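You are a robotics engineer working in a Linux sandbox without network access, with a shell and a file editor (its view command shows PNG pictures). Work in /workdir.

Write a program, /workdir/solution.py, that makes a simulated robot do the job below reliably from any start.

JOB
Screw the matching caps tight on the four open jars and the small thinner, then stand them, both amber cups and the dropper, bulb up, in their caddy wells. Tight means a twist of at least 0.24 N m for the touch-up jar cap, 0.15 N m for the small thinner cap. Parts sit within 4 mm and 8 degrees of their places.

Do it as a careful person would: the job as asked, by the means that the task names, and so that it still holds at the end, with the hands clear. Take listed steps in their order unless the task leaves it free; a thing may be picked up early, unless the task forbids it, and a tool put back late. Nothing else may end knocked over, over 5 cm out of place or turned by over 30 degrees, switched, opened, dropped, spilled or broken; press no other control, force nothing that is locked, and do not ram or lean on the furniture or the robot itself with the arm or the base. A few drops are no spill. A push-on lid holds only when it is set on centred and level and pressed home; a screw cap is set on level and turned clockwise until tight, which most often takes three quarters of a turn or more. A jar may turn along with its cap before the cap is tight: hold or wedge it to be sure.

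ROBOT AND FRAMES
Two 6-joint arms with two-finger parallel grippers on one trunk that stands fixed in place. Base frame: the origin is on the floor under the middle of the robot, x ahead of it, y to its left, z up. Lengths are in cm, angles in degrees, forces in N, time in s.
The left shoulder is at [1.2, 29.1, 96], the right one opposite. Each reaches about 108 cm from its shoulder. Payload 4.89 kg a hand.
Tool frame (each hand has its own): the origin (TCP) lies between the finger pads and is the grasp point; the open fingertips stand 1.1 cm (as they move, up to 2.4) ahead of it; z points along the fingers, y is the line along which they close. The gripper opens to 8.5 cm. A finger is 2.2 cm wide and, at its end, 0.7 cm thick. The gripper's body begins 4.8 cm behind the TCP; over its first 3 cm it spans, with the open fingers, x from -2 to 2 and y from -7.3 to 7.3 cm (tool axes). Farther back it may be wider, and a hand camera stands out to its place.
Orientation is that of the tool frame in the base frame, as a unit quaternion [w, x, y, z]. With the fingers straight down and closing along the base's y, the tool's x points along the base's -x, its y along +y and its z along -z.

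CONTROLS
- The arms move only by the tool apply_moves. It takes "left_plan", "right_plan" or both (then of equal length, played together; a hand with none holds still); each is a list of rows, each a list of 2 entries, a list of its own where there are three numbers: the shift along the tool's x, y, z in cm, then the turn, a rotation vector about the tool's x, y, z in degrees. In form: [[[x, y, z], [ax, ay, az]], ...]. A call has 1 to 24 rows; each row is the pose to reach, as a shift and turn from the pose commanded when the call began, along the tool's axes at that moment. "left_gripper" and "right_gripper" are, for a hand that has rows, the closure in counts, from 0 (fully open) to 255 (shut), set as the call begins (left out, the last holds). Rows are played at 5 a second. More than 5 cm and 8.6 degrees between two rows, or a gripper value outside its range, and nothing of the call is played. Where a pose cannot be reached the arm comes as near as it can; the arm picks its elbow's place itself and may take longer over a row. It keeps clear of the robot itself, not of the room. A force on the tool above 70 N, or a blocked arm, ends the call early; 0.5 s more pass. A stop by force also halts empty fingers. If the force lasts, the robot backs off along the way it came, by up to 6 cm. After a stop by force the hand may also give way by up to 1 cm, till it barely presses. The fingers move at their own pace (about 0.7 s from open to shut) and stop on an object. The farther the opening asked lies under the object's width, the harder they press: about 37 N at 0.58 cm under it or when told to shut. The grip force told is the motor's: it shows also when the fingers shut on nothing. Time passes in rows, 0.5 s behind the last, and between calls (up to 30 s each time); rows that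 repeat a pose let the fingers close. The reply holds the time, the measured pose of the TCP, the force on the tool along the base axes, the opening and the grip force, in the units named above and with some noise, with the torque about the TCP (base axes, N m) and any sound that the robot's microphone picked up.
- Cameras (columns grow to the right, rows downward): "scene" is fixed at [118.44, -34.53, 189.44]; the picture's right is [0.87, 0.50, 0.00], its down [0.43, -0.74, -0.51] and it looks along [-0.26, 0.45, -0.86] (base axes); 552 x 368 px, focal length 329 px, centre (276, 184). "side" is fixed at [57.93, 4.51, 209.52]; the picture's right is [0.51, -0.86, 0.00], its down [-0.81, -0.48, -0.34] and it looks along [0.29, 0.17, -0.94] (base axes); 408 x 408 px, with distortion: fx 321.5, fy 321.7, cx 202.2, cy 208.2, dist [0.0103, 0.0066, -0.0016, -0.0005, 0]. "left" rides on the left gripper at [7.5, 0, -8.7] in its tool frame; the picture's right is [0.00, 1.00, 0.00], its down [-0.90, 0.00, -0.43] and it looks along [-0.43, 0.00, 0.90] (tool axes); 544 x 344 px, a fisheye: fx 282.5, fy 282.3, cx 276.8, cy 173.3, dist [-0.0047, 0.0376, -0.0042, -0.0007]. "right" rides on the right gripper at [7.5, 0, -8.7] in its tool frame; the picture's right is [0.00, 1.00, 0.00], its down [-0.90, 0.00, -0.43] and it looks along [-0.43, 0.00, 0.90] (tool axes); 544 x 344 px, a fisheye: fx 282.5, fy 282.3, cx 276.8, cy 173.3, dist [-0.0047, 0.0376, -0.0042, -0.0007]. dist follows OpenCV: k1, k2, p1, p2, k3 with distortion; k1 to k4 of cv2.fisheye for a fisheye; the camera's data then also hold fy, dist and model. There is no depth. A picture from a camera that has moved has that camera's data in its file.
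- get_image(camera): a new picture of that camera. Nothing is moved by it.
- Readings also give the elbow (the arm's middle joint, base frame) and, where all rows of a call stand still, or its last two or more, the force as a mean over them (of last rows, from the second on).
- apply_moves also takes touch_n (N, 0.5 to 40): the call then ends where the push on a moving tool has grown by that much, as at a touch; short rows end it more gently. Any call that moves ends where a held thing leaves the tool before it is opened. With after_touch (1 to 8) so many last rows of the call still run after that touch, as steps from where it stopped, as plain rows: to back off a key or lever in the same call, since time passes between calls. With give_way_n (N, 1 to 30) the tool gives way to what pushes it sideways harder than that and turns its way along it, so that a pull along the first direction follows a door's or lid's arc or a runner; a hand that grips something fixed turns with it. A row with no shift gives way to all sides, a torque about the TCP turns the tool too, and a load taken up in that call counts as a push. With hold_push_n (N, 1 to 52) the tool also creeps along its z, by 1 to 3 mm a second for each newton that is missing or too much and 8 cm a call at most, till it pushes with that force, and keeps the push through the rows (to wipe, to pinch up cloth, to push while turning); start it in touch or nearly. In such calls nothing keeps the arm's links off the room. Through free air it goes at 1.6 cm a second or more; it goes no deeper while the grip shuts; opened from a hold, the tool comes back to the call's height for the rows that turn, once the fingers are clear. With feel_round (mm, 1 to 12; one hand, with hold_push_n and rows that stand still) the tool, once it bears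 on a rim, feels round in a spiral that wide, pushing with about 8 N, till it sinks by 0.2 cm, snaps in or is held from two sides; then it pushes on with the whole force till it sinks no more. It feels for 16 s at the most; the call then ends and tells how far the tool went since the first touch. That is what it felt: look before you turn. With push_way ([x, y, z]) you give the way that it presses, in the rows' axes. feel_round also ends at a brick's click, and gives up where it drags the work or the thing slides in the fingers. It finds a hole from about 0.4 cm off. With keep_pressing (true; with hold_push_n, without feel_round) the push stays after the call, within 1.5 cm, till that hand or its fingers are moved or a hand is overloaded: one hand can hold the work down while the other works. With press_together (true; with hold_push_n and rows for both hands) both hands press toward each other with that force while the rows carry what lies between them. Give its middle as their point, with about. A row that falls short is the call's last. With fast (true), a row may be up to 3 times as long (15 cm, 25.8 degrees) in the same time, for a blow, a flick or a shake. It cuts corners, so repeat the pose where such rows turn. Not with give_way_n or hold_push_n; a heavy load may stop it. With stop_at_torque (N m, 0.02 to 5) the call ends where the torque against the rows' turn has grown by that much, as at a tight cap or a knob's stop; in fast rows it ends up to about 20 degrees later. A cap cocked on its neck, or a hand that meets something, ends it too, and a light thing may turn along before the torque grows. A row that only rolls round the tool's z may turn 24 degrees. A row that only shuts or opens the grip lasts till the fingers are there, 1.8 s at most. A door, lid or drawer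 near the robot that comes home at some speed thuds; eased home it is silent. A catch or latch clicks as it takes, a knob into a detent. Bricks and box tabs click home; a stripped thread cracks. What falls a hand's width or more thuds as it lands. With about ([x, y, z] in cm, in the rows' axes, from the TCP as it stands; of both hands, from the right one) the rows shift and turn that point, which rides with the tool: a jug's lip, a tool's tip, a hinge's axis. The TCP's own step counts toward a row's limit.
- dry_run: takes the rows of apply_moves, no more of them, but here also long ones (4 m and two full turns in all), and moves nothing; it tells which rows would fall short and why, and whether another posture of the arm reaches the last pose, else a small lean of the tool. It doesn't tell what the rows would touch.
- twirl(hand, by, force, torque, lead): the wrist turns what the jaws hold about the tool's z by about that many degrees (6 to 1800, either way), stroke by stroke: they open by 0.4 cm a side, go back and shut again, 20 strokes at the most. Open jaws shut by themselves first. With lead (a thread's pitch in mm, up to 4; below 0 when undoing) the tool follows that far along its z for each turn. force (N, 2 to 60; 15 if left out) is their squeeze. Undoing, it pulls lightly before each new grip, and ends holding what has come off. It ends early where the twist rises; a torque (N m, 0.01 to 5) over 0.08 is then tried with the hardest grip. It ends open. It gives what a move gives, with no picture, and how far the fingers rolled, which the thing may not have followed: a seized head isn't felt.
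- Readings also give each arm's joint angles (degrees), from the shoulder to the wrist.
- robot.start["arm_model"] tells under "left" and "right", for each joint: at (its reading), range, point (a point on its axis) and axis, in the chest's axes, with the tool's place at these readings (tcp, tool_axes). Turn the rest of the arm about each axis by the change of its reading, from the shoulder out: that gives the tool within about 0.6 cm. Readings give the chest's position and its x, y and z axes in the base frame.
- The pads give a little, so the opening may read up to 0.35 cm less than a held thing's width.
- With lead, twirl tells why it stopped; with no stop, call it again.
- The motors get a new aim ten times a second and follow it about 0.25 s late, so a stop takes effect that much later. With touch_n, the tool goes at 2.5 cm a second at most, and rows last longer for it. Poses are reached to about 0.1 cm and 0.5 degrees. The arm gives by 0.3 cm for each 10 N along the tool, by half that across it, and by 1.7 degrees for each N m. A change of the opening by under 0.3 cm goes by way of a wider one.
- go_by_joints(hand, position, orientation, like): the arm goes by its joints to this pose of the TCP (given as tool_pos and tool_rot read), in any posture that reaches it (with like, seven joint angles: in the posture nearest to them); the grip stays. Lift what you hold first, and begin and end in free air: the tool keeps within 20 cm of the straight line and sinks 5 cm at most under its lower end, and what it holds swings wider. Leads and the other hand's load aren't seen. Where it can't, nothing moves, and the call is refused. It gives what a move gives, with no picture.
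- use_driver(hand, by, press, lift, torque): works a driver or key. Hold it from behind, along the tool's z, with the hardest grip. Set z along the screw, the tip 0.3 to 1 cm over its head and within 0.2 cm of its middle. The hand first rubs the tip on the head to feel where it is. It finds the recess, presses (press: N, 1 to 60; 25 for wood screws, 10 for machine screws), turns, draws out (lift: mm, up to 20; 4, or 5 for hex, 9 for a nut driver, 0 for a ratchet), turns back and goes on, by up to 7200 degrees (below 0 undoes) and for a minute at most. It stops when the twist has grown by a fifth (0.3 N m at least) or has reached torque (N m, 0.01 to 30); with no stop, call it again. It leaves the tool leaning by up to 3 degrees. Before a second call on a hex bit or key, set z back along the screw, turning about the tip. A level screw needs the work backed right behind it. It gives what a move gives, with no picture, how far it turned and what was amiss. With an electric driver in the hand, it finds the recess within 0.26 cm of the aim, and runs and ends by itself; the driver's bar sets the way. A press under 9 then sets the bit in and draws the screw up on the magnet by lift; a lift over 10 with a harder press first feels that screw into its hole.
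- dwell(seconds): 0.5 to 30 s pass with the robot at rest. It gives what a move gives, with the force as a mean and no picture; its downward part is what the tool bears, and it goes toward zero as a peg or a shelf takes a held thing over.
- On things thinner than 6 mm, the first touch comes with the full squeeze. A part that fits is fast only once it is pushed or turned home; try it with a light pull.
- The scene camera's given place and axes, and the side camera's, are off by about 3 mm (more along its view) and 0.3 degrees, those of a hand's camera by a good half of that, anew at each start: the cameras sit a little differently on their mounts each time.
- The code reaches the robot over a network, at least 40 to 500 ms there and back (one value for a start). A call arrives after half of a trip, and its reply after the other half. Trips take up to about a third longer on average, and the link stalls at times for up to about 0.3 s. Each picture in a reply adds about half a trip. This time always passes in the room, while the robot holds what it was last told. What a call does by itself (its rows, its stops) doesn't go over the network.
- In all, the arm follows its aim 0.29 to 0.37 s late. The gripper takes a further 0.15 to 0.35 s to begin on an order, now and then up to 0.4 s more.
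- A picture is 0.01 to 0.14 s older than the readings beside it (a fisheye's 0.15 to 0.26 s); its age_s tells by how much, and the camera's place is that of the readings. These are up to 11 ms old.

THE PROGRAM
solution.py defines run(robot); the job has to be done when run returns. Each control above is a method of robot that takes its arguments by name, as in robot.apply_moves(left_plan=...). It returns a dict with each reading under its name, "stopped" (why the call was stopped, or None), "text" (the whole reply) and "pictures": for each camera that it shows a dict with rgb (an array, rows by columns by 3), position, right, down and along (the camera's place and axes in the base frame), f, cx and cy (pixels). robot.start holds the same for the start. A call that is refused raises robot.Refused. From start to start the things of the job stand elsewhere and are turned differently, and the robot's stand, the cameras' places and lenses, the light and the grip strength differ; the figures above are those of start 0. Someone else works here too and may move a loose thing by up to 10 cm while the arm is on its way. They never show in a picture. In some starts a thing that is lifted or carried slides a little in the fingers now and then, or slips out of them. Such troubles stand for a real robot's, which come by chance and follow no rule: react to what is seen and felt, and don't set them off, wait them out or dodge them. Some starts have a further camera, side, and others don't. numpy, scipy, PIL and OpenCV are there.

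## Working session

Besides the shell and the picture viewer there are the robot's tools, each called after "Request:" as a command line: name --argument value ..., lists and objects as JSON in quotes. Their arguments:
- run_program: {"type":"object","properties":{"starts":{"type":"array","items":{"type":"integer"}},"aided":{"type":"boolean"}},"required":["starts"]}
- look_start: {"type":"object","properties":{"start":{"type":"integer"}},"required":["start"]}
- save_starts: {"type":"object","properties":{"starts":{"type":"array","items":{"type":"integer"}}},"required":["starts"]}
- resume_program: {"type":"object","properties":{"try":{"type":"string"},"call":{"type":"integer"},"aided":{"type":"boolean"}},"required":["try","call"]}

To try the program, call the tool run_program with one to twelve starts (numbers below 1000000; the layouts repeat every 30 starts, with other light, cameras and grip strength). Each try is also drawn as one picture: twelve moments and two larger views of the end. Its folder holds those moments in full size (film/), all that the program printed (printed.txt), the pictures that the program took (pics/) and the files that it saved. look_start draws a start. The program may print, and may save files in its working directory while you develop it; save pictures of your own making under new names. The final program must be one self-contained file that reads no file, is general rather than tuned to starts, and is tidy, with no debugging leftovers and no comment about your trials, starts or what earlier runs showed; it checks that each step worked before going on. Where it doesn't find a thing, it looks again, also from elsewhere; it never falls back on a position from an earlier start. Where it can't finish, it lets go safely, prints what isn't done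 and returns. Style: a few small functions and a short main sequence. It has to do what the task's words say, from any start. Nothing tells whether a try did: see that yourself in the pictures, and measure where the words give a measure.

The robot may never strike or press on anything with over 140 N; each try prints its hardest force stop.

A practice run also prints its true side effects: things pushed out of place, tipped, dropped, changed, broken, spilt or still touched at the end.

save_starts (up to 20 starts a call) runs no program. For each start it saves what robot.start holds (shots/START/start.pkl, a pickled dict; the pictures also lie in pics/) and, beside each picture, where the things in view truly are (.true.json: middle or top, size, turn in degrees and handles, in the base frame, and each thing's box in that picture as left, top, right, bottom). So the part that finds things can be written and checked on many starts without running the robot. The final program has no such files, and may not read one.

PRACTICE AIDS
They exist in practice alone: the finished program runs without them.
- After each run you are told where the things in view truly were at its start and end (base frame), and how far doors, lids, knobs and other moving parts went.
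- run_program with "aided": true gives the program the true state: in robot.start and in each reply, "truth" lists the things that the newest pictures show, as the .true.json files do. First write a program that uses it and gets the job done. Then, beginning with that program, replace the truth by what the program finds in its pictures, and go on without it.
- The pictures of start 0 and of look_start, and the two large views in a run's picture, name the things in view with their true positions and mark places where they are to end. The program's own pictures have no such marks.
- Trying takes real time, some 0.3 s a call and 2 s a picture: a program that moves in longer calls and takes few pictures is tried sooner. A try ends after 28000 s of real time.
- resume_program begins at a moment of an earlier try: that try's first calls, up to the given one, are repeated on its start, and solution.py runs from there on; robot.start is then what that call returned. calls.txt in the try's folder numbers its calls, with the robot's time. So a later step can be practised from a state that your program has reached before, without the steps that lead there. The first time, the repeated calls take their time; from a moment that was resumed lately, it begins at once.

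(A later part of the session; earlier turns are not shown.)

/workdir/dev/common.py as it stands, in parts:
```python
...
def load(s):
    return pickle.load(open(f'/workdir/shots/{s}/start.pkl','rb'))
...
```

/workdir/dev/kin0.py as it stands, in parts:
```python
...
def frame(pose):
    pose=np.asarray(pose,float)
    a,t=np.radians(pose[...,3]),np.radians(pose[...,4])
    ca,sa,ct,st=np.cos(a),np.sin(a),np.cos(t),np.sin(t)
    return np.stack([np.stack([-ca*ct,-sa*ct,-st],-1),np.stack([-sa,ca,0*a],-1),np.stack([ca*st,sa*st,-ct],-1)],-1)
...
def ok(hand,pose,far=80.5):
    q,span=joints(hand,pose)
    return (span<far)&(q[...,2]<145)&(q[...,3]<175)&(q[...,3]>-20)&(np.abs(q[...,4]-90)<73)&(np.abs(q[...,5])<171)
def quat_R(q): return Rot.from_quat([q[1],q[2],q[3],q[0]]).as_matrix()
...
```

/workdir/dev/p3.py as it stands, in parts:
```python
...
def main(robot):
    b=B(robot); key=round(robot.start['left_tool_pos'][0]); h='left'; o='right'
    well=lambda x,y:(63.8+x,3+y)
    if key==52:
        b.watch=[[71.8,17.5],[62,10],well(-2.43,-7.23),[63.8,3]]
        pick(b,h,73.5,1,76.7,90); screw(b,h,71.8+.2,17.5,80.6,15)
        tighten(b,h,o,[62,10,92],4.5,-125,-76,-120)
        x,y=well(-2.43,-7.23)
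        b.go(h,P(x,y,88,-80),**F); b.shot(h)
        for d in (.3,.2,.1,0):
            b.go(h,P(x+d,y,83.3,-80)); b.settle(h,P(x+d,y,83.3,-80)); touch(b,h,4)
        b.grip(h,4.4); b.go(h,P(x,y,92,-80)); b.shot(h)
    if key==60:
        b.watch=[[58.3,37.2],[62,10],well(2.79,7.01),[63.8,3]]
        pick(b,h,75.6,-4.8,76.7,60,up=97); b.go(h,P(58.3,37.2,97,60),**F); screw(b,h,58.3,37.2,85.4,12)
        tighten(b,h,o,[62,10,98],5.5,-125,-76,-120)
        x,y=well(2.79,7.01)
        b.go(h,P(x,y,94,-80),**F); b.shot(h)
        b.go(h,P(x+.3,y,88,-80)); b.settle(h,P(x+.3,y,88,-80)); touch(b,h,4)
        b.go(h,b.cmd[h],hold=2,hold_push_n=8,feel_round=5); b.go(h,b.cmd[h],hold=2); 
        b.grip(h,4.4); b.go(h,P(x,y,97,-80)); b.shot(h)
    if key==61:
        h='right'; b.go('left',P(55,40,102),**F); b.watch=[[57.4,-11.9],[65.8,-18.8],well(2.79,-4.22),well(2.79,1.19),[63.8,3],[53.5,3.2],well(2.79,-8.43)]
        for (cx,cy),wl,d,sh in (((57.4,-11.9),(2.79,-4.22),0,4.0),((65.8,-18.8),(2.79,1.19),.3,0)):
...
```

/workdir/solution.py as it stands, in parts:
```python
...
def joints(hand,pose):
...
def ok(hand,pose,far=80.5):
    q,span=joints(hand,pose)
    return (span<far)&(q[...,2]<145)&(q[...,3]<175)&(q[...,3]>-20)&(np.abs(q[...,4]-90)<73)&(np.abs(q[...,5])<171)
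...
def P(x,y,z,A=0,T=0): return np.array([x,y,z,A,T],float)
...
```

```bash
cd /workdir; python -c "
import sys; sys.path.insert(0,'dev')
from common import *
d=load(28)
for j in d['arm_model']['right']['joints'] if 'joints' in d['arm_model']['right'] else d['arm_model']['right'].items(): print(j)
print(d['right_joint angles'])
exec(open('solution.py').read())
for at in ([62,10,87.5],[70,10,87.5],[70,0,87.5],[75,5,92]):
  for A,T in ((-125,-76),(-110,-70),(-100,-70),(-90,-70),(55,85),(70,85),(30,85)):
    print(at,A,T,np.round(joints('right',P(*at,A,T))[0]),ok('right',P(*at,A,T)))
"
```

```text
('at', [-4.42, 8.53, 0.0, 102.27, 110.81, 90.01, -4.41])
('range', [[-170.0, 170.0], [-95.0, 112.0], [0.0, 0.0], [2.0, 164.0], [-66.0, 273.0], [-170.0, 170.0], [-175.0, 175.0]])
('point', [[6.0, -42.0, 0.0], [7.06, -28.24, 0.0], [7.06, -28.24, 0.0], [12.34, -41.79, 42.03], [48.88, -44.61, 28.1], [49.85, -31.95, 28.11], [59.82, -32.72, 18.11]])
('axis', [[0.0, 0.0, 1.0], [0.077, 0.997, 0.0], [0.0, 0.0, 0.0], [0.077, 0.997, 0.0], [-0.077, -0.997, 0.0], [-0.997, 0.077, -0.0001], [0.0001, -0.0001, -1.0]])
('slides', [False, False, False, False, False, False, False])
('tcp', [59.83, -32.72, 3.9])
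('tool_axes', [[-1.0, 0.0002, -0.0001], [0.0002, 1.0, -0.0001], [0.0001, -0.0001, -1.0]])
[-4.4, 8.5, 0.0, 102.3, 110.8, 90.0, -4.4]
[62, 10, 87.5] -125 -76 [ 23.  55. 103. 232.  59. 171.] False
[62, 10, 87.5] -110 -70 [ 19.  52. 102. 214.  43. 157.] False
[62, 10, 87.5] -100 -70 [ 17.  52. 100. 202.  33. 146.] False
[62, 10, 87.5] -90 -70 [ 15.  50.  97. 184.  25. 129.] False
[62, 10, 87.5] 55 85 [ 23.  61.  99. 244.  58.  -3.] False
[62, 10, 87.5] 70 85 [ 18.  62.  95. 239.  38.  -6.] False
[62, 10, 87.5] 30 85 [ 34.  61.  99. 245.  94.   0.] False
[70, 10, 87.5] -125 -76 [ 20.  59.  91. 223.  56. 170.] False
[70, 10, 87.5] -110 -70 [ 17.  56.  90. 204.  41. 155.] False
[70, 10, 87.5] -100 -70 [ 15.  56.  87. 192.  31. 143.] False
[70, 10, 87.5] -90 -70 [ 14.  56.  84. 172.  24. 125.] True
[70, 10, 87.5] 55 85 [ 20.  65.  87. 236.  55.  -4.] False
[70, 10, 87.5] 70 85 [ 15.  67.  81. 229.  36.  -7.] False
[70, 10, 87.5] 30 85 [ 30.  64.  88. 238.  90.  -0.] False
[70, 0, 87.5] -125 -76 [ 10.  56. 101. 228.  47. 167.] False
[70, 0, 87.5] -110 -70 [  7.  52. 100. 203.  33. 146.] False
[70, 0, 87.5] -100 -70 [  6.  51.  97. 185.  25. 130.] False
[70, 0, 87.5] -90 -70 [  5.  48.  94. 156.  21. 105.] True
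[70, 0, 87.5] 55 85 [ 10.  62.  96. 241.  45.  -5.] False
[70, 0, 87.5] 70 85 [  6.  64.  90. 232.  26. -10.] False
[70, 0, 87.5] 30 85 [ 20.  61. 100. 246.  80.  -1.] False
[75, 5, 92] -125 -76 [ 14.  55.  90. 216.  51. 168.] False
[75, 5, 92] -110 -70 [ 11.  53.  87. 194.  36. 150.] False
[75, 5, 92] -100 -70 [ 10.  53.  84. 179.  28. 136.] False
[75, 5, 92] -90 -70 [  9.  52.  80. 154.  22. 114.] True
[75, 5, 92] 55 85 [ 14.  61.  85. 230.  49.  -4.] False
[75, 5, 92] 70 85 [ 10.  63.  78. 222.  30.  -9.] False
[75, 5, 92] 30 85 [ 23.  59.  89. 234.  83.  -1.] False
```

```bash
cd /workdir; sed -i 's/(q\[...,3\]<175)/(q[...,3]<255)/' dev/kin0.py
sed -i 's/tighten(b,h,o,\[62,10,92\],4.5,-125,-76,-120)/tighten(b,h,o,[66,8,98],4.5,50,80,40)/; s/tighten(b,h,o,\[62,10,98\],5.5,-125,-76,-120)/tighten(b,h,o,[66,8,101],7,50,80,40)/; s/\[62,10\],well/[66,8],well/' dev/p3.py
cat dev/kin0.py dev/p3.py > solution.py; python -c "
exec(open('solution.py').read())
g=P(66,8,93.5,50,80); pre=g-np.r_[frame(g)[:,2]*9,0,0]; a=P(59.8,-32.7,99.9)
for t in np.linspace(0,1,8): print(np.round(joints('right',a+(pre-a)*t)[0]),ok('right',a+(pre-a)*t))
print(np.round(joints('right',g)[0]))
"
```

```text
[ -4.   9. 102. 111.  90.  -4.] True
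[  0.   6. 111. 128.  89.  -7.] True
[  4.   5. 118. 146.  86.  -9.] True
[  7.   8. 124. 165.  82. -12.] True
[ 10.  13. 127. 185.  77. -13.] True
[ 12.  22. 128. 205.  70. -13.] True
[ 14.  33. 125. 223.  63. -11.] True
[ 16.  44. 117. 239.  56.  -7.] True
[ 21.  51. 101. 231.  62.  -5.]
```

Request:
run_program --starts '[28,58,88,118,148]' --aided true

```text
start 28: the program ran to its end; ended at 91 s after 62 calls; force stops 0; side effects: none; picture: runs/008_start28/film.png
truly, at the start (base frame, cm): paint caddy middle [63.8, 3.0, 75.2], turned -90.0 degrees; touch-up jar middle [56.6, 17.5, 76.4], turned -68.0 degrees; touch-up jar middle [63.1, 27.1, 76.4], turned -3.0 degrees; touch-up jar middle [81.6, 27.0, 76.4], turned -86.0 degrees; touch-up jar middle [71.8, 17.5, 76.4], turned -12.0 degrees; small thinner bottle middle [58.3, 37.2, 78.8], turned 125.0 degrees; amber measuring cup middle [57.4, -11.9, 75.9], turned 173.0 degrees; amber measuring cup middle [65.8, -18.8, 75.9], turned -8.0 degrees; paint dropper middle [53.5, 3.2, 74.5], turned -5.0 degrees; touch-up jar cap middle [57.6, -24.7, 74.8], turned 42.0 degrees; touch-up jar cap middle [50.9, -24.4, 74.8], turned 41.0 degrees; touch-up jar cap middle [58.3, -18.4, 74.8], turned -24.0 degrees; touch-up jar cap middle [73.5, 1.0, 74.8], turned 6.0 degrees; small thinner cap middle [75.6, -4.8, 74.8], turned -18.0 degrees; left model wing middle [78.2, -17.0, 74.7], turned -90.0 degrees; kitchen scale tare button middle [86.8, -21.1, 75.9], slid to -0.0 (shut 0.0, open 0.2)
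truly, at the end (base frame, cm): paint caddy middle [63.8, 3.0, 75.2], turned -90.0 degrees; touch-up jar middle [56.6, 17.5, 76.4], turned -68.0 degrees; touch-up jar middle [63.1, 27.1, 76.4], turned -3.0 degrees; touch-up jar middle [81.6, 27.0, 76.4], turned -86.0 degrees; touch-up jar middle [61.5, -4.2, 77.0], turned -150.0 degrees; small thinner bottle middle [58.3, 37.2, 78.8], turned 125.0 degrees; amber measuring cup middle [57.4, -11.9, 75.9], turned 173.0 degrees; amber measuring cup middle [65.8, -18.8, 75.9], turned -8.0 degrees; paint dropper middle [53.5, 3.2, 74.5], turned -5.0 degrees; touch-up jar cap middle [57.6, -24.7, 74.8], turned 42.0 degrees; touch-up jar cap middle [50.9, -24.4, 74.8], turned 41.0 degrees; touch-up jar cap middle [58.3, -18.4, 74.8], turned -24.0 degrees; touch-up jar cap middle [75.2, 20.9, 74.8], turned 163.0 degrees; small thinner cap middle [75.6, -4.8, 74.8], turned -18.0 degrees; left model wing middle [78.2, -17.0, 74.7], turned -90.0 degrees; art brush middle [79.0, 12.0, 74.5], turned -82.0 degrees
truly, parts that move: kitchen scale tare button slides from 0 (shut) to 2 (open) mm: -0 at the start, -0 to -0 on the way, -0 at the end

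start 58: the program ran to its end; ended at 128 s after 66 calls; force stops 0; side effects: none; picture: runs/008_start58/film.png
truly, at the start (base frame, cm): paint caddy middle [63.8, 3.0, 75.2], turned -90.0 degrees; touch-up jar middle [56.6, 17.5, 76.4], turned -68.0 degrees; touch-up jar middle [63.1, 27.1, 76.4], turned -3.0 degrees; touch-up jar middle [81.6, 27.0, 76.4], turned -86.0 degrees; touch-up jar middle [71.8, 17.5, 76.4], turned -12.0 degrees; small thinner bottle middle [58.3, 37.2, 78.8], turned 125.0 degrees; amber measuring cup middle [57.4, -11.9, 75.9], turned 173.0 degrees; amber measuring cup middle [65.8, -18.8, 75.9], turned -8.0 degrees; paint dropper middle [53.5, 3.2, 74.5], turned -5.0 degrees; touch-up jar cap middle [57.6, -24.7, 74.8], turned 42.0 degrees; touch-up jar cap middle [50.9, -24.4, 74.8], turned 41.0 degrees; touch-up jar cap middle [58.3, -18.4, 74.8], turned -24.0 degrees; touch-up jar cap middle [73.5, 1.0, 74.8], turned 6.0 degrees; small thinner cap middle [75.6, -4.8, 74.8], turned -18.0 degrees; paint stirrer middle [76.4, 40.4, 74.2], turned -92.0 degrees; left model wing middle [78.2, -17.0, 74.7], turned -90.0 degrees
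truly, at the end (base frame, cm): paint caddy middle [63.8, 3.1, 75.2], turned -90.0 degrees; touch-up jar middle [56.6, 17.5, 76.4], turned -68.0 degrees; touch-up jar middle [63.1, 27.1, 76.4], turned -3.0 degrees; touch-up jar middle [81.6, 27.0, 76.4], turned -86.0 degrees; touch-up jar middle [71.8, 17.5, 76.4], turned -12.0 degrees; small thinner bottle middle [57.8, 37.0, 78.8], turned -54.0 degrees; amber measuring cup middle [57.4, -11.9, 75.9], turned 173.0 degrees; amber measuring cup middle [65.8, -18.8, 75.9], turned -8.0 degrees; paint dropper middle [53.5, 3.2, 74.5], turned -5.0 degrees; touch-up jar cap middle [57.6, -24.7, 74.8], turned 42.0 degrees; touch-up jar cap middle [50.9, -24.4, 74.8], turned 41.0 degrees; touch-up jar cap middle [58.3, -18.4, 74.8], turned -24.0 degrees; touch-up jar cap middle [73.5, 1.0, 74.8], turned 6.0 degrees; small thinner cap middle [66.9, 9.5, 76.2], turned -131.0 degrees; art brush middle [79.0, 12.0, 74.5], turned -82.0 degrees; sponge middle [93.0, 3.0, 75.6]

start 88: the program ran to its end; ended at 78 s after 57 calls; force stops 0; side effects: cp cup1 broken; picture: runs/008_start88/film.png
truly, at the start (base frame, cm): paint caddy middle [63.8, 3.0, 75.2], turned -90.0 degrees; touch-up jar middle [56.6, 17.5, 76.4], turned -68.0 degrees; touch-up jar middle [63.1, 27.1, 76.4], turned -3.0 degrees; touch-up jar middle [81.6, 27.0, 76.4], turned -86.0 degrees; touch-up jar middle [71.8, 17.5, 76.4], turned -12.0 degrees; small thinner bottle middle [58.3, 37.2, 78.8], turned 125.0 degrees; amber measuring cup middle [57.4, -11.9, 75.9], turned 173.0 degrees; amber measuring cup middle [65.8, -18.8, 75.9], turned -8.0 degrees; paint dropper middle [53.5, 3.2, 74.5], turned -5.0 degrees; touch-up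 jar cap middle [57.6, -24.7, 74.8], turned 42.0 degrees; touch-up jar cap middle [50.9, -24.4, 74.8], turned 41.0 degrees; touch-up jar cap middle [58.3, -18.4, 74.8], turned -24.0 degrees; touch-up jar cap middle [73.5, 1.0, 74.8], turned 6.0 degrees; small thinner cap middle [75.6, -4.8, 74.8], turned -18.0 degrees; paint stirrer middle [76.4, 40.4, 74.2], turned -92.0 degrees; art brush middle [79.0, 12.0, 74.5], turned -82.0 degrees
truly, at the end (base frame, cm): paint caddy middle [63.8, 3.0, 75.2], turned -90.0 degrees; touch-up jar middle [56.6, 17.5, 76.4], turned -68.0 degrees; touch-up jar middle [63.1, 27.1, 76.4], turned -3.0 degrees; touch-up jar middle [81.6, 27.0, 76.4], turned -86.0 degrees; touch-up jar middle [71.8, 17.5, 76.4], turned -12.0 degrees; small thinner bottle middle [58.3, 37.2, 78.8], turned 125.0 degrees; amber measuring cup middle [66.6, -1.1, 76.5], turned -127.0 degrees; amber measuring cup middle [66.7, 4.2, 76.5], turned 58.0 degrees; paint dropper middle [67.3, -5.8, 79.8], turned 23.0 degrees; touch-up jar cap middle [57.6, -24.7, 74.8], turned 42.0 degrees; touch-up jar cap middle [50.9, -24.4, 74.8], turned 41.0 degrees; touch-up jar cap middle [58.3, -18.4, 74.8], turned -24.0 degrees; touch-up jar cap middle [73.5, 1.0, 74.8], turned 6.0 degrees; small thinner cap middle [75.6, -4.8, 74.8], turned -18.0 degrees; left model wing middle [78.2, -17.0, 74.7], turned -90.0 degrees; art brush middle [79.0, 12.0, 74.5], turned -82.0 degrees
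truly, parts that move: kitchen scale tare button slides from 0 (shut) to 2 (open) mm: -0 at the start, -0 to -0 on the way, -0 at the end

start 118: the program ran to its end; ended at 97 s after 52 calls; force stops 0; side effects: none; picture: runs/008_start118/film.png
truly, at the start (base frame, cm): paint caddy middle [63.8, 3.0, 75.2], turned -90.0 degrees; touch-up jar middle [56.6, 17.5, 76.4], turned -68.0 degrees; touch-up jar middle [63.1, 27.1, 76.4], turned -3.0 degrees; touch-up jar middle [81.6, 27.0, 76.4], turned -86.0 degrees; touch-up jar middle [71.8, 17.5, 76.4], turned -12.0 degrees; small thinner bottle middle [58.3, 37.2, 78.8], turned 125.0 degrees; amber measuring cup middle [57.4, -11.9, 75.9], turned 173.0 degrees; amber measuring cup middle [65.8, -18.8, 75.9], turned -8.0 degrees; paint dropper middle [53.5, 3.2, 74.5], turned -5.0 degrees; touch-up jar cap middle [57.6, -24.7, 74.8], turned 42.0 degrees; touch-up jar cap middle [50.9, -24.4, 74.8], turned 41.0 degrees; touch-up jar cap middle [58.3, -18.4, 74.8], turned -24.0 degrees; touch-up jar cap middle [73.5, 1.0, 74.8], turned 6.0 degrees; small thinner cap middle [75.6, -4.8, 74.8], turned -18.0 degrees; spare mixing cup middle [84.5, 33.5, 75.9], turned -50.0 degrees; art brush middle [79.0, 12.0, 74.5], turned -82.0 degrees
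truly, at the end (base frame, cm): paint caddy middle [63.8, 3.0, 75.2], turned -90.0 degrees; touch-up jar middle [56.6, 17.5, 76.4], turned -68.0 degrees; touch-up jar middle [63.1, 27.1, 76.4], turned -3.0 degrees; touch-up jar middle [81.6, 27.0, 76.4], turned -86.0 degrees; touch-up jar middle [72.1, 17.9, 76.4], turned -24.0 degrees; small thinner bottle middle [58.3, 37.2, 78.8], turned 125.0 degrees; amber measuring cup middle [57.4, -11.9, 75.9], turned 173.0 degrees; amber measuring cup middle [65.8, -18.8, 75.9], turned -8.0 degrees; paint dropper middle [53.5, 3.2, 74.5], turned -5.0 degrees; touch-up jar cap middle [57.6, -24.7, 74.8], turned 42.0 degrees; touch-up jar cap middle [50.9, -24.4, 74.8], turned 41.0 degrees; touch-up jar cap middle [58.3, -18.4, 74.8], turned -24.0 degrees; touch-up jar cap middle [72.1, 17.9, 78.5], turned 117.0 degrees; small thinner cap middle [75.6, -4.8, 74.8], turned -18.0 degrees; art brush middle [79.0, 12.0, 74.5], turned -82.0 degrees; spare mixing cup middle [84.5, 33.5, 75.9], turned -50.0 degrees

start 148: the program ran to its end; ended at 113 s after 19 calls; force stops 0; side effects: none; picture: runs/008_start148/film.png
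truly, at the start (base frame, cm): paint caddy middle [63.8, 3.0, 75.2], turned -90.0 degrees; touch-up jar middle [56.6, 17.5, 76.4], turned -68.0 degrees; touch-up jar middle [63.1, 27.1, 76.4], turned -3.0 degrees; touch-up jar middle [81.6, 27.0, 76.4], turned -86.0 degrees; touch-up jar middle [71.8, 17.5, 76.4], turned -12.0 degrees; small thinner bottle middle [58.3, 37.2, 78.8], turned 125.0 degrees; amber measuring cup middle [57.4, -11.9, 75.9], turned 173.0 degrees; amber measuring cup middle [65.8, -18.8, 75.9], turned -8.0 degrees; paint dropper middle [53.5, 3.2, 74.5], turned -5.0 degrees; touch-up jar cap middle [57.6, -24.7, 74.8], turned 42.0 degrees; touch-up jar cap middle [50.9, -24.4, 74.8], turned 41.0 degrees; touch-up jar cap middle [58.3, -18.4, 74.8], turned -24.0 degrees; touch-up jar cap middle [73.5, 1.0, 74.8], turned 6.0 degrees; small thinner cap middle [75.6, -4.8, 74.8], turned -18.0 degrees; left model wing middle [78.2, -17.0, 74.7], turned -90.0 degrees; kitchen scale tare button middle [86.8, -21.1, 75.9], slid to -0.0 (shut 0.0, open 0.2)
truly, at the end (base frame, cm): paint caddy middle [63.8, 3.0, 75.2], turned -90.0 degrees; touch-up jar middle [56.6, 17.5, 76.4], turned -68.0 degrees; touch-up jar middle [63.1, 27.1, 76.4], turned -3.0 degrees; touch-up jar middle [81.6, 27.0, 76.4], turned -86.0 degrees; touch-up jar middle [71.8, 17.6, 76.4], turned 121.0 degrees; small thinner bottle middle [58.3, 37.2, 78.8], turned 125.0 degrees; amber measuring cup middle [57.4, -11.9, 75.9], turned 173.0 degrees; amber measuring cup middle [65.8, -18.8, 75.9], turned -8.0 degrees; paint dropper middle [53.5, 3.2, 74.5], turned -5.0 degrees; touch-up jar cap middle [57.6, -24.7, 74.8], turned 42.0 degrees; touch-up jar cap middle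 [50.9, -24.4, 74.8], turned 41.0 degrees; touch-up jar cap middle [58.3, -18.4, 74.8], turned -24.0 degrees; touch-up jar cap middle [71.8, 17.6, 78.6], turned -82.0 degrees; small thinner cap middle [75.6, -4.8, 74.8], turned -18.0 degrees; art brush middle [79.0, 12.0, 74.5], turned -82.0 degrees; spare mixing cup middle [84.5, 33.5, 75.9], turned -50.0 degrees
truly, parts that move: kitchen scale tare button slides from 0 (shut) to 2 (open) mm: -0 at the start, -0 to -0 on the way, -0 at the end
```

```bash
cd /workdir; cat > dev/short.py <<'E'
import sys,re
for l in open(sys.argv[1]):
    l=l.rstrip()
    l=re.sub(r'stopped in row (\d+) \((\w+) hand\): (.{0,40}).*?(\[\'|$)',r'STOP\1 \3 \4',l)
    l=re.sub(r'\s+',' ',l).replace('[ ','[').replace(' ]',']').replace(',','').replace("'",'')
    l=re.sub(r' rt\d+','',l)
    if l.startswith(' [('): print('  '+l[:int(sys.argv[2]) if len(sys.argv)>2 else 200],end='')
    else: print('\n'+l[:330],end='')
print()
E
python dev/short.py runs/008_start28/log.txt | sed -n '8,200p' | sed 's/go e\[[^]]*\]//' | cut -c1-250 | head -36
```

```text
 t10.3 left p[73.39 1.07 92.21 89.84 0.08] F[-0.2 -0.3 -0.5] M[0.0 -0.02 0.05] w3.31 g41.8   [(t caddy [63.8 3.0 75.2] -90.0 0) (-up jar [71.8 17.5 76.4] -12.0 0)]
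 t12.4 left p[71.87 17.54 86.69 155.76 0.11] F[0.0 0.3 -0.4] M[0.0 0.0 -0.01] w3.31 g41.7   [(t caddy [63.8 3.0 75.2] -90.0 0) (-up jar [71.8 17.5 76.4] -12.0 0) (jar cap [72.0 17.5 84.9] 72.0 0)]
 t13.6 left p[71.86 17.29 81.61 155.76 0.11] F[-0.1 -0.2 0.4] M[0.01 -0.03 0.02] w3.31 g42.0   [(t caddy [63.8 3.0 75.2] -90.0 0) (-up jar [71.8 17.5 76.4] -12.0 0) (jar cap [72.0 17.3 79.8] 72.0 0)]
 t14.6 left p[72.07 17.56 81.62 155.76 0.11] F[0.2 -0.3 -0.1] M[0.02 0.02 0.02] w3.31 g41.8   [(t caddy [63.8 3.0 75.2] -90.0 0) (-up jar [71.8 17.5 76.4] -12.0 0) (jar cap [72.2 17.5 79.8] 72.0 0)]
 t15.6 left p[72.06 17.56 81.62 155.76 0.11] F[-0.5 -0.2 0.1] M[0.0 -0.01 0.01] w3.31 g42.2   [(t caddy [63.8 3.0 75.2] -90.0 0) (-up jar [71.8 17.5 76.4] -12.0 0) (jar cap [72.2 17.5 79.8] 72.0 0)]
 t16.7 left p[72.05 17.54 81.53 155.65 0.11] F[-0.3 -0.2 0.6] M[-0.01 0.02 -0.02] w3.31 g41.8 STOP3 the force on the tool changed by as much    [(t caddy [63.8 3.0 75.2] -90.0 0) (-up jar [71.8 17.5 76.4] -12.0 0) (jar cap [72.2 17.5 79.7] 72.0 0)]
 t18.1 left p[72.05 17.54 81.53 155.87 0.11] F[0.4 0.2 -0.5] M[0.03 0.0 0.0] w3.31 g41.9   [(t caddy [63.8 3.0 75.2] -90.0 0) (-up jar [71.8 17.5 76.4] -12.0 0) (jar cap [72.2 17.5 79.7] 72.0 0)]
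 t20.1 left p[72.04 17.54 81.5 46.05 0.57] F[-2.1 -1.7 16.2] M[0.15 0.12 0.06] w3.31 g41.3   [(t caddy [63.8 3.0 75.2] -90.0 0) (-up jar [72.1 18.2 76.4] -76.0 0) (jar cap [72.0 17.5 79.7] -37.0 1)]
 t22.1 left p[72.25 17.62 81.5 -64.17 0.56] F[0.8 1.0 15.0] M[-0.07 -0.12 0.07] w3.31 g42.3   [(t caddy [63.8 3.0 75.2] -90.0 0) (-up jar [72.9 17.3 76.4] -180.0 0) (jar cap [72.2 17.7 79.7] -147.0 1)]
 t24.1 left p[72.16 17.51 81.47 -174.15 0.14] F[-0.9 -0.2 13.7] M[-0.09 0.16 0.07] w3.31 g41.7   [(t caddy [63.8 3.0 75.2] -90.0 0) (-up jar [71.7 17.0 76.4] 74.0 0) (jar cap [72.3 17.5 79.7] 103.0 1)]
 t25.9 left p[72.16 17.5 81.48 -174.27 0.13] F[-0.8 0.9 0.5] M[0.0 -0.01 0.02] w4.44 g0.1   [(t caddy [63.8 3.0 75.2] -90.0 0) (-up jar [71.7 16.9 76.4] 74.0 0)]
 t30.0 left p[72.06 17.57 80.76 155.63 -0.] F[0.8 -0.4 0.6] M[0.01 -0.03 -0.02] w4.4 g0.1   [(t caddy [63.8 3.0 75.2] -90.0 0) (-up jar [71.7 16.9 76.4] 74.0 0)]
 t32.2 left p[72.07 17.59 80.77 155.63 -0.] F[-0.5 0.4 -0.4] M[0.01 -0.01 0.01] w2.66 g42.1   [(t caddy [63.8 3.0 75.2] -90.0 0) (-up jar [71.9 17.6 76.4] 76.0 0)]
 t33.6 left p[72.19 17.57 80.77 96.08 -0.09] F[0.1 -1.1 15.6] M[-0.01 0.05 0.05] w2.66 g41.7   [(t caddy [63.8 3.0 75.2] -90.0 0) (-up jar [72.2 17.7 76.4] 16.0 0)]
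 t35.0 left p[72.19 17.59 80.76 35.89 0.51] F[0.8 0.1 15.7] M[-0.06 -0.03 0.1] w2.66 g41.4   [(t caddy [63.8 3.0 75.2] -90.0 0) (-up jar [72.3 17.7 76.4] -43.0 0)]
 t36.4 left p[72.18 17.61 80.75 -24.24 0.78] F[0.5 -0.6 14.5] M[-0.07 -0.04 0.1] w2.61 g42.3   [(t caddy [63.8 3.0 75.2] -90.0 0) (-up jar [72.3 17.6 76.4] -103.0 0)]
 t37.7 left p[72.22 17.6 80.7 -84.16 0.27] F[2.1 1.1 14.9] M[0.0 -0.04 0.06] w2.61 g41.8   [(t caddy [63.8 3.0 75.2] -90.0 0) (-up jar [72.3 17.5 76.4] -160.0 0)]
 t39.1 left p[72.22 17.55 80.68 -144.25 -0.26] F[-0.3 -1.2 15.8] M[-0.07 0.02 0.13] w2.55 g42.0   [(t caddy [63.8 3.0 75.2] -90.0 0) (-up jar [72.1 17.5 76.4] 141.0 0)]
 t40.7 left p[72.24 17.69 97.27 -144.36 -0.] F[0.7 0.3 0.3] M[-0.03 -0.02 -0.06] w2.55 g41.9   [(t caddy [63.8 3.0 75.2] -90.0 0) (-up jar [72.1 17.6 93.0] 141.0 0)]
 t44.2 left p[65.86 8.25 97.34 39.77 -0.33] F[0.7 -0.9 -0.1] M[-0.01 -0.02 0.02] w2.55 g40.8   [(t caddy [63.8 3.0 75.2] -90.0 0) (-up jar [66.0 8.3 93.1] -35.0 1)]
 t45.2 left p[65.99 8.02 97.96 39.62 -0.33] F[0.1 0.9 -0.3] M[0.0 0.0 -0.01] w2.55 g41.5   [(t caddy [63.8 3.0 75.2] -90.0 0) (-up jar [66.1 8.1 93.7] -35.0 1)]
ok True True (array([20.72046478 50.28452783 103.21818242 232.07419882 61.20737653 -5.56109041]) np.float64(50.80349878963628))
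 t48.4 right p[60.3 1.22 95.21 49.7 80.05] F[0.5 0.7 -0.1] M[0.0 0.02 0.0] w6.53 g0.0   [(t caddy [63.8 3.0 75.2] -90.0 0) (-up jar [66.1 8.1 93.7] -35.0 1)]
 t50.3 right p[65.34 7.23 93.69 49.91 80.09] F[0.9 0.6 0.1] M[-0.01 0.02 -0.02] w6.53 g0.0   [(t caddy [63.8 3.0 75.2] -90.0 0) (-up jar [66.1 8.1 93.7] -35.0 1)]
 t53.0 right p[65.37 7.17 93.69 49.77 80.23] F[1.6 -1.9 -0.1] M[0.04 -0.02 0.03] w3.27 g41.5   [(t caddy [63.8 3.0 75.2] -90.0 0) (-up jar [66.1 8.1 93.7] -35.0 0)]
 t53.0 left p[66. 8.03 97.96 39.62 -0.19] F[-0.8 1.3 -1.1] M[0.0 0.09 -0.07] w2.55 g41.7   [(t caddy [63.8 3.0 75.2] -90.0 0) (-up jar [66.1 8.1 93.7] -35.0 0)]
 t54.6 right p[65.37 7.17 93.69 49.77 80.23] F[1.0 -0.6 0.0] M[-0.06 -0.11 -0.08] w3.27 g42.5   [(t caddy [63.8 3.0 75.2] -90.0 0) (-up jar [66.1 8.1 93.7] -35.0 0)]
 t54.6 left p[66. 8.03 97.96 39.62 -0.19] F[-0.5 1.1 -0.4] M[0.1 0.18 0.09] w2.55 g42.0   [(t caddy [63.8 3.0 75.2] -90.0 0) (-up jar [66.1 8.1 93.7] -35.0 0)]
 t56.4 left p[65.92 7.94 97.95 36.62 -0.25] F[0.3 1.8 -0.5] M[0.05 0.0 0.36] w2.55 g41.7   [(t caddy [63.8 3.0 75.2] -90.0 0) (-up jar [66.1 8.0 93.7] -35.0 0)]
 t56.4 right p[65.35 7.14 93.69 49.15 80.19] F[0.6 -1.9 0.6] M[0.04 -0.08 -0.35] w3.27 g41.7   [(t caddy [63.8 3.0 75.2] -90.0 0) (-up jar [66.1 8.0 93.7] -35.0 0)]
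 t58.2 left p[65.91 7.93 97.97 32.16 -0.25] F[-1.3 0.5 -2.1] M[0.03 0.04 0.59] w2.55 g41.5   [(t caddy [63.8 3.0 75.2] -90.0 0) (-up jar [66.1 8.0 93.7] -37.0 0)]
 t58.2 right p[65.39 7.19 93.72 48.78 80.04] F[0.8 -0.3 1.8] M[0.01 0.04 -0.58] w3.27 g41.3   [(t caddy [63.8 3.0 75.2] -90.0 0) (-up jar [66.1 8.0 93.7] -37.0 0)]
 t60.0 left p[65.97 7.96 97.93 34.55 -0.29] F[-3.7 0.3 -0.8] M[0.04 0.05 -0.22] w2.55 g41.8   [(t caddy [63.8 3.0 75.2] -90.0 0) (-up jar [66.1 8.1 93.7] -36.0 0)]
 t60.0 right p[65.43 7.2 93.67 50.19 80.12] F[3.7 -1.4 0.0] M[0.04 0.08 0.18] w3.27 g41.6   [(t caddy [63.8 3.0 75.2] -90.0 0) (-up jar [66.1 8.1 93.7] -36.0 0)]
 t61.5 right p[65.33 7.29 93.66 50.06 80.14] F[-0.1 -0.8 -0.1] M[-0.02 0.01 -0.01] w6.49 g0.1   [(t caddy [63.8 3.0 75.2] -90.0 0) (-up jar [66.2 8.1 93.7] -35.0 0)]
 t61.5 left p[66.02 7.99 97.96 35.75 -0.25] F[0.1 1.3 -0.6] M[-0.05 -0.04 0.01] w2.55 g42.2   [(t caddy [63.8 3.0 75.2] -90.0 0) (-up jar [66.2 8.1 93.7] -35.0 0)]
```

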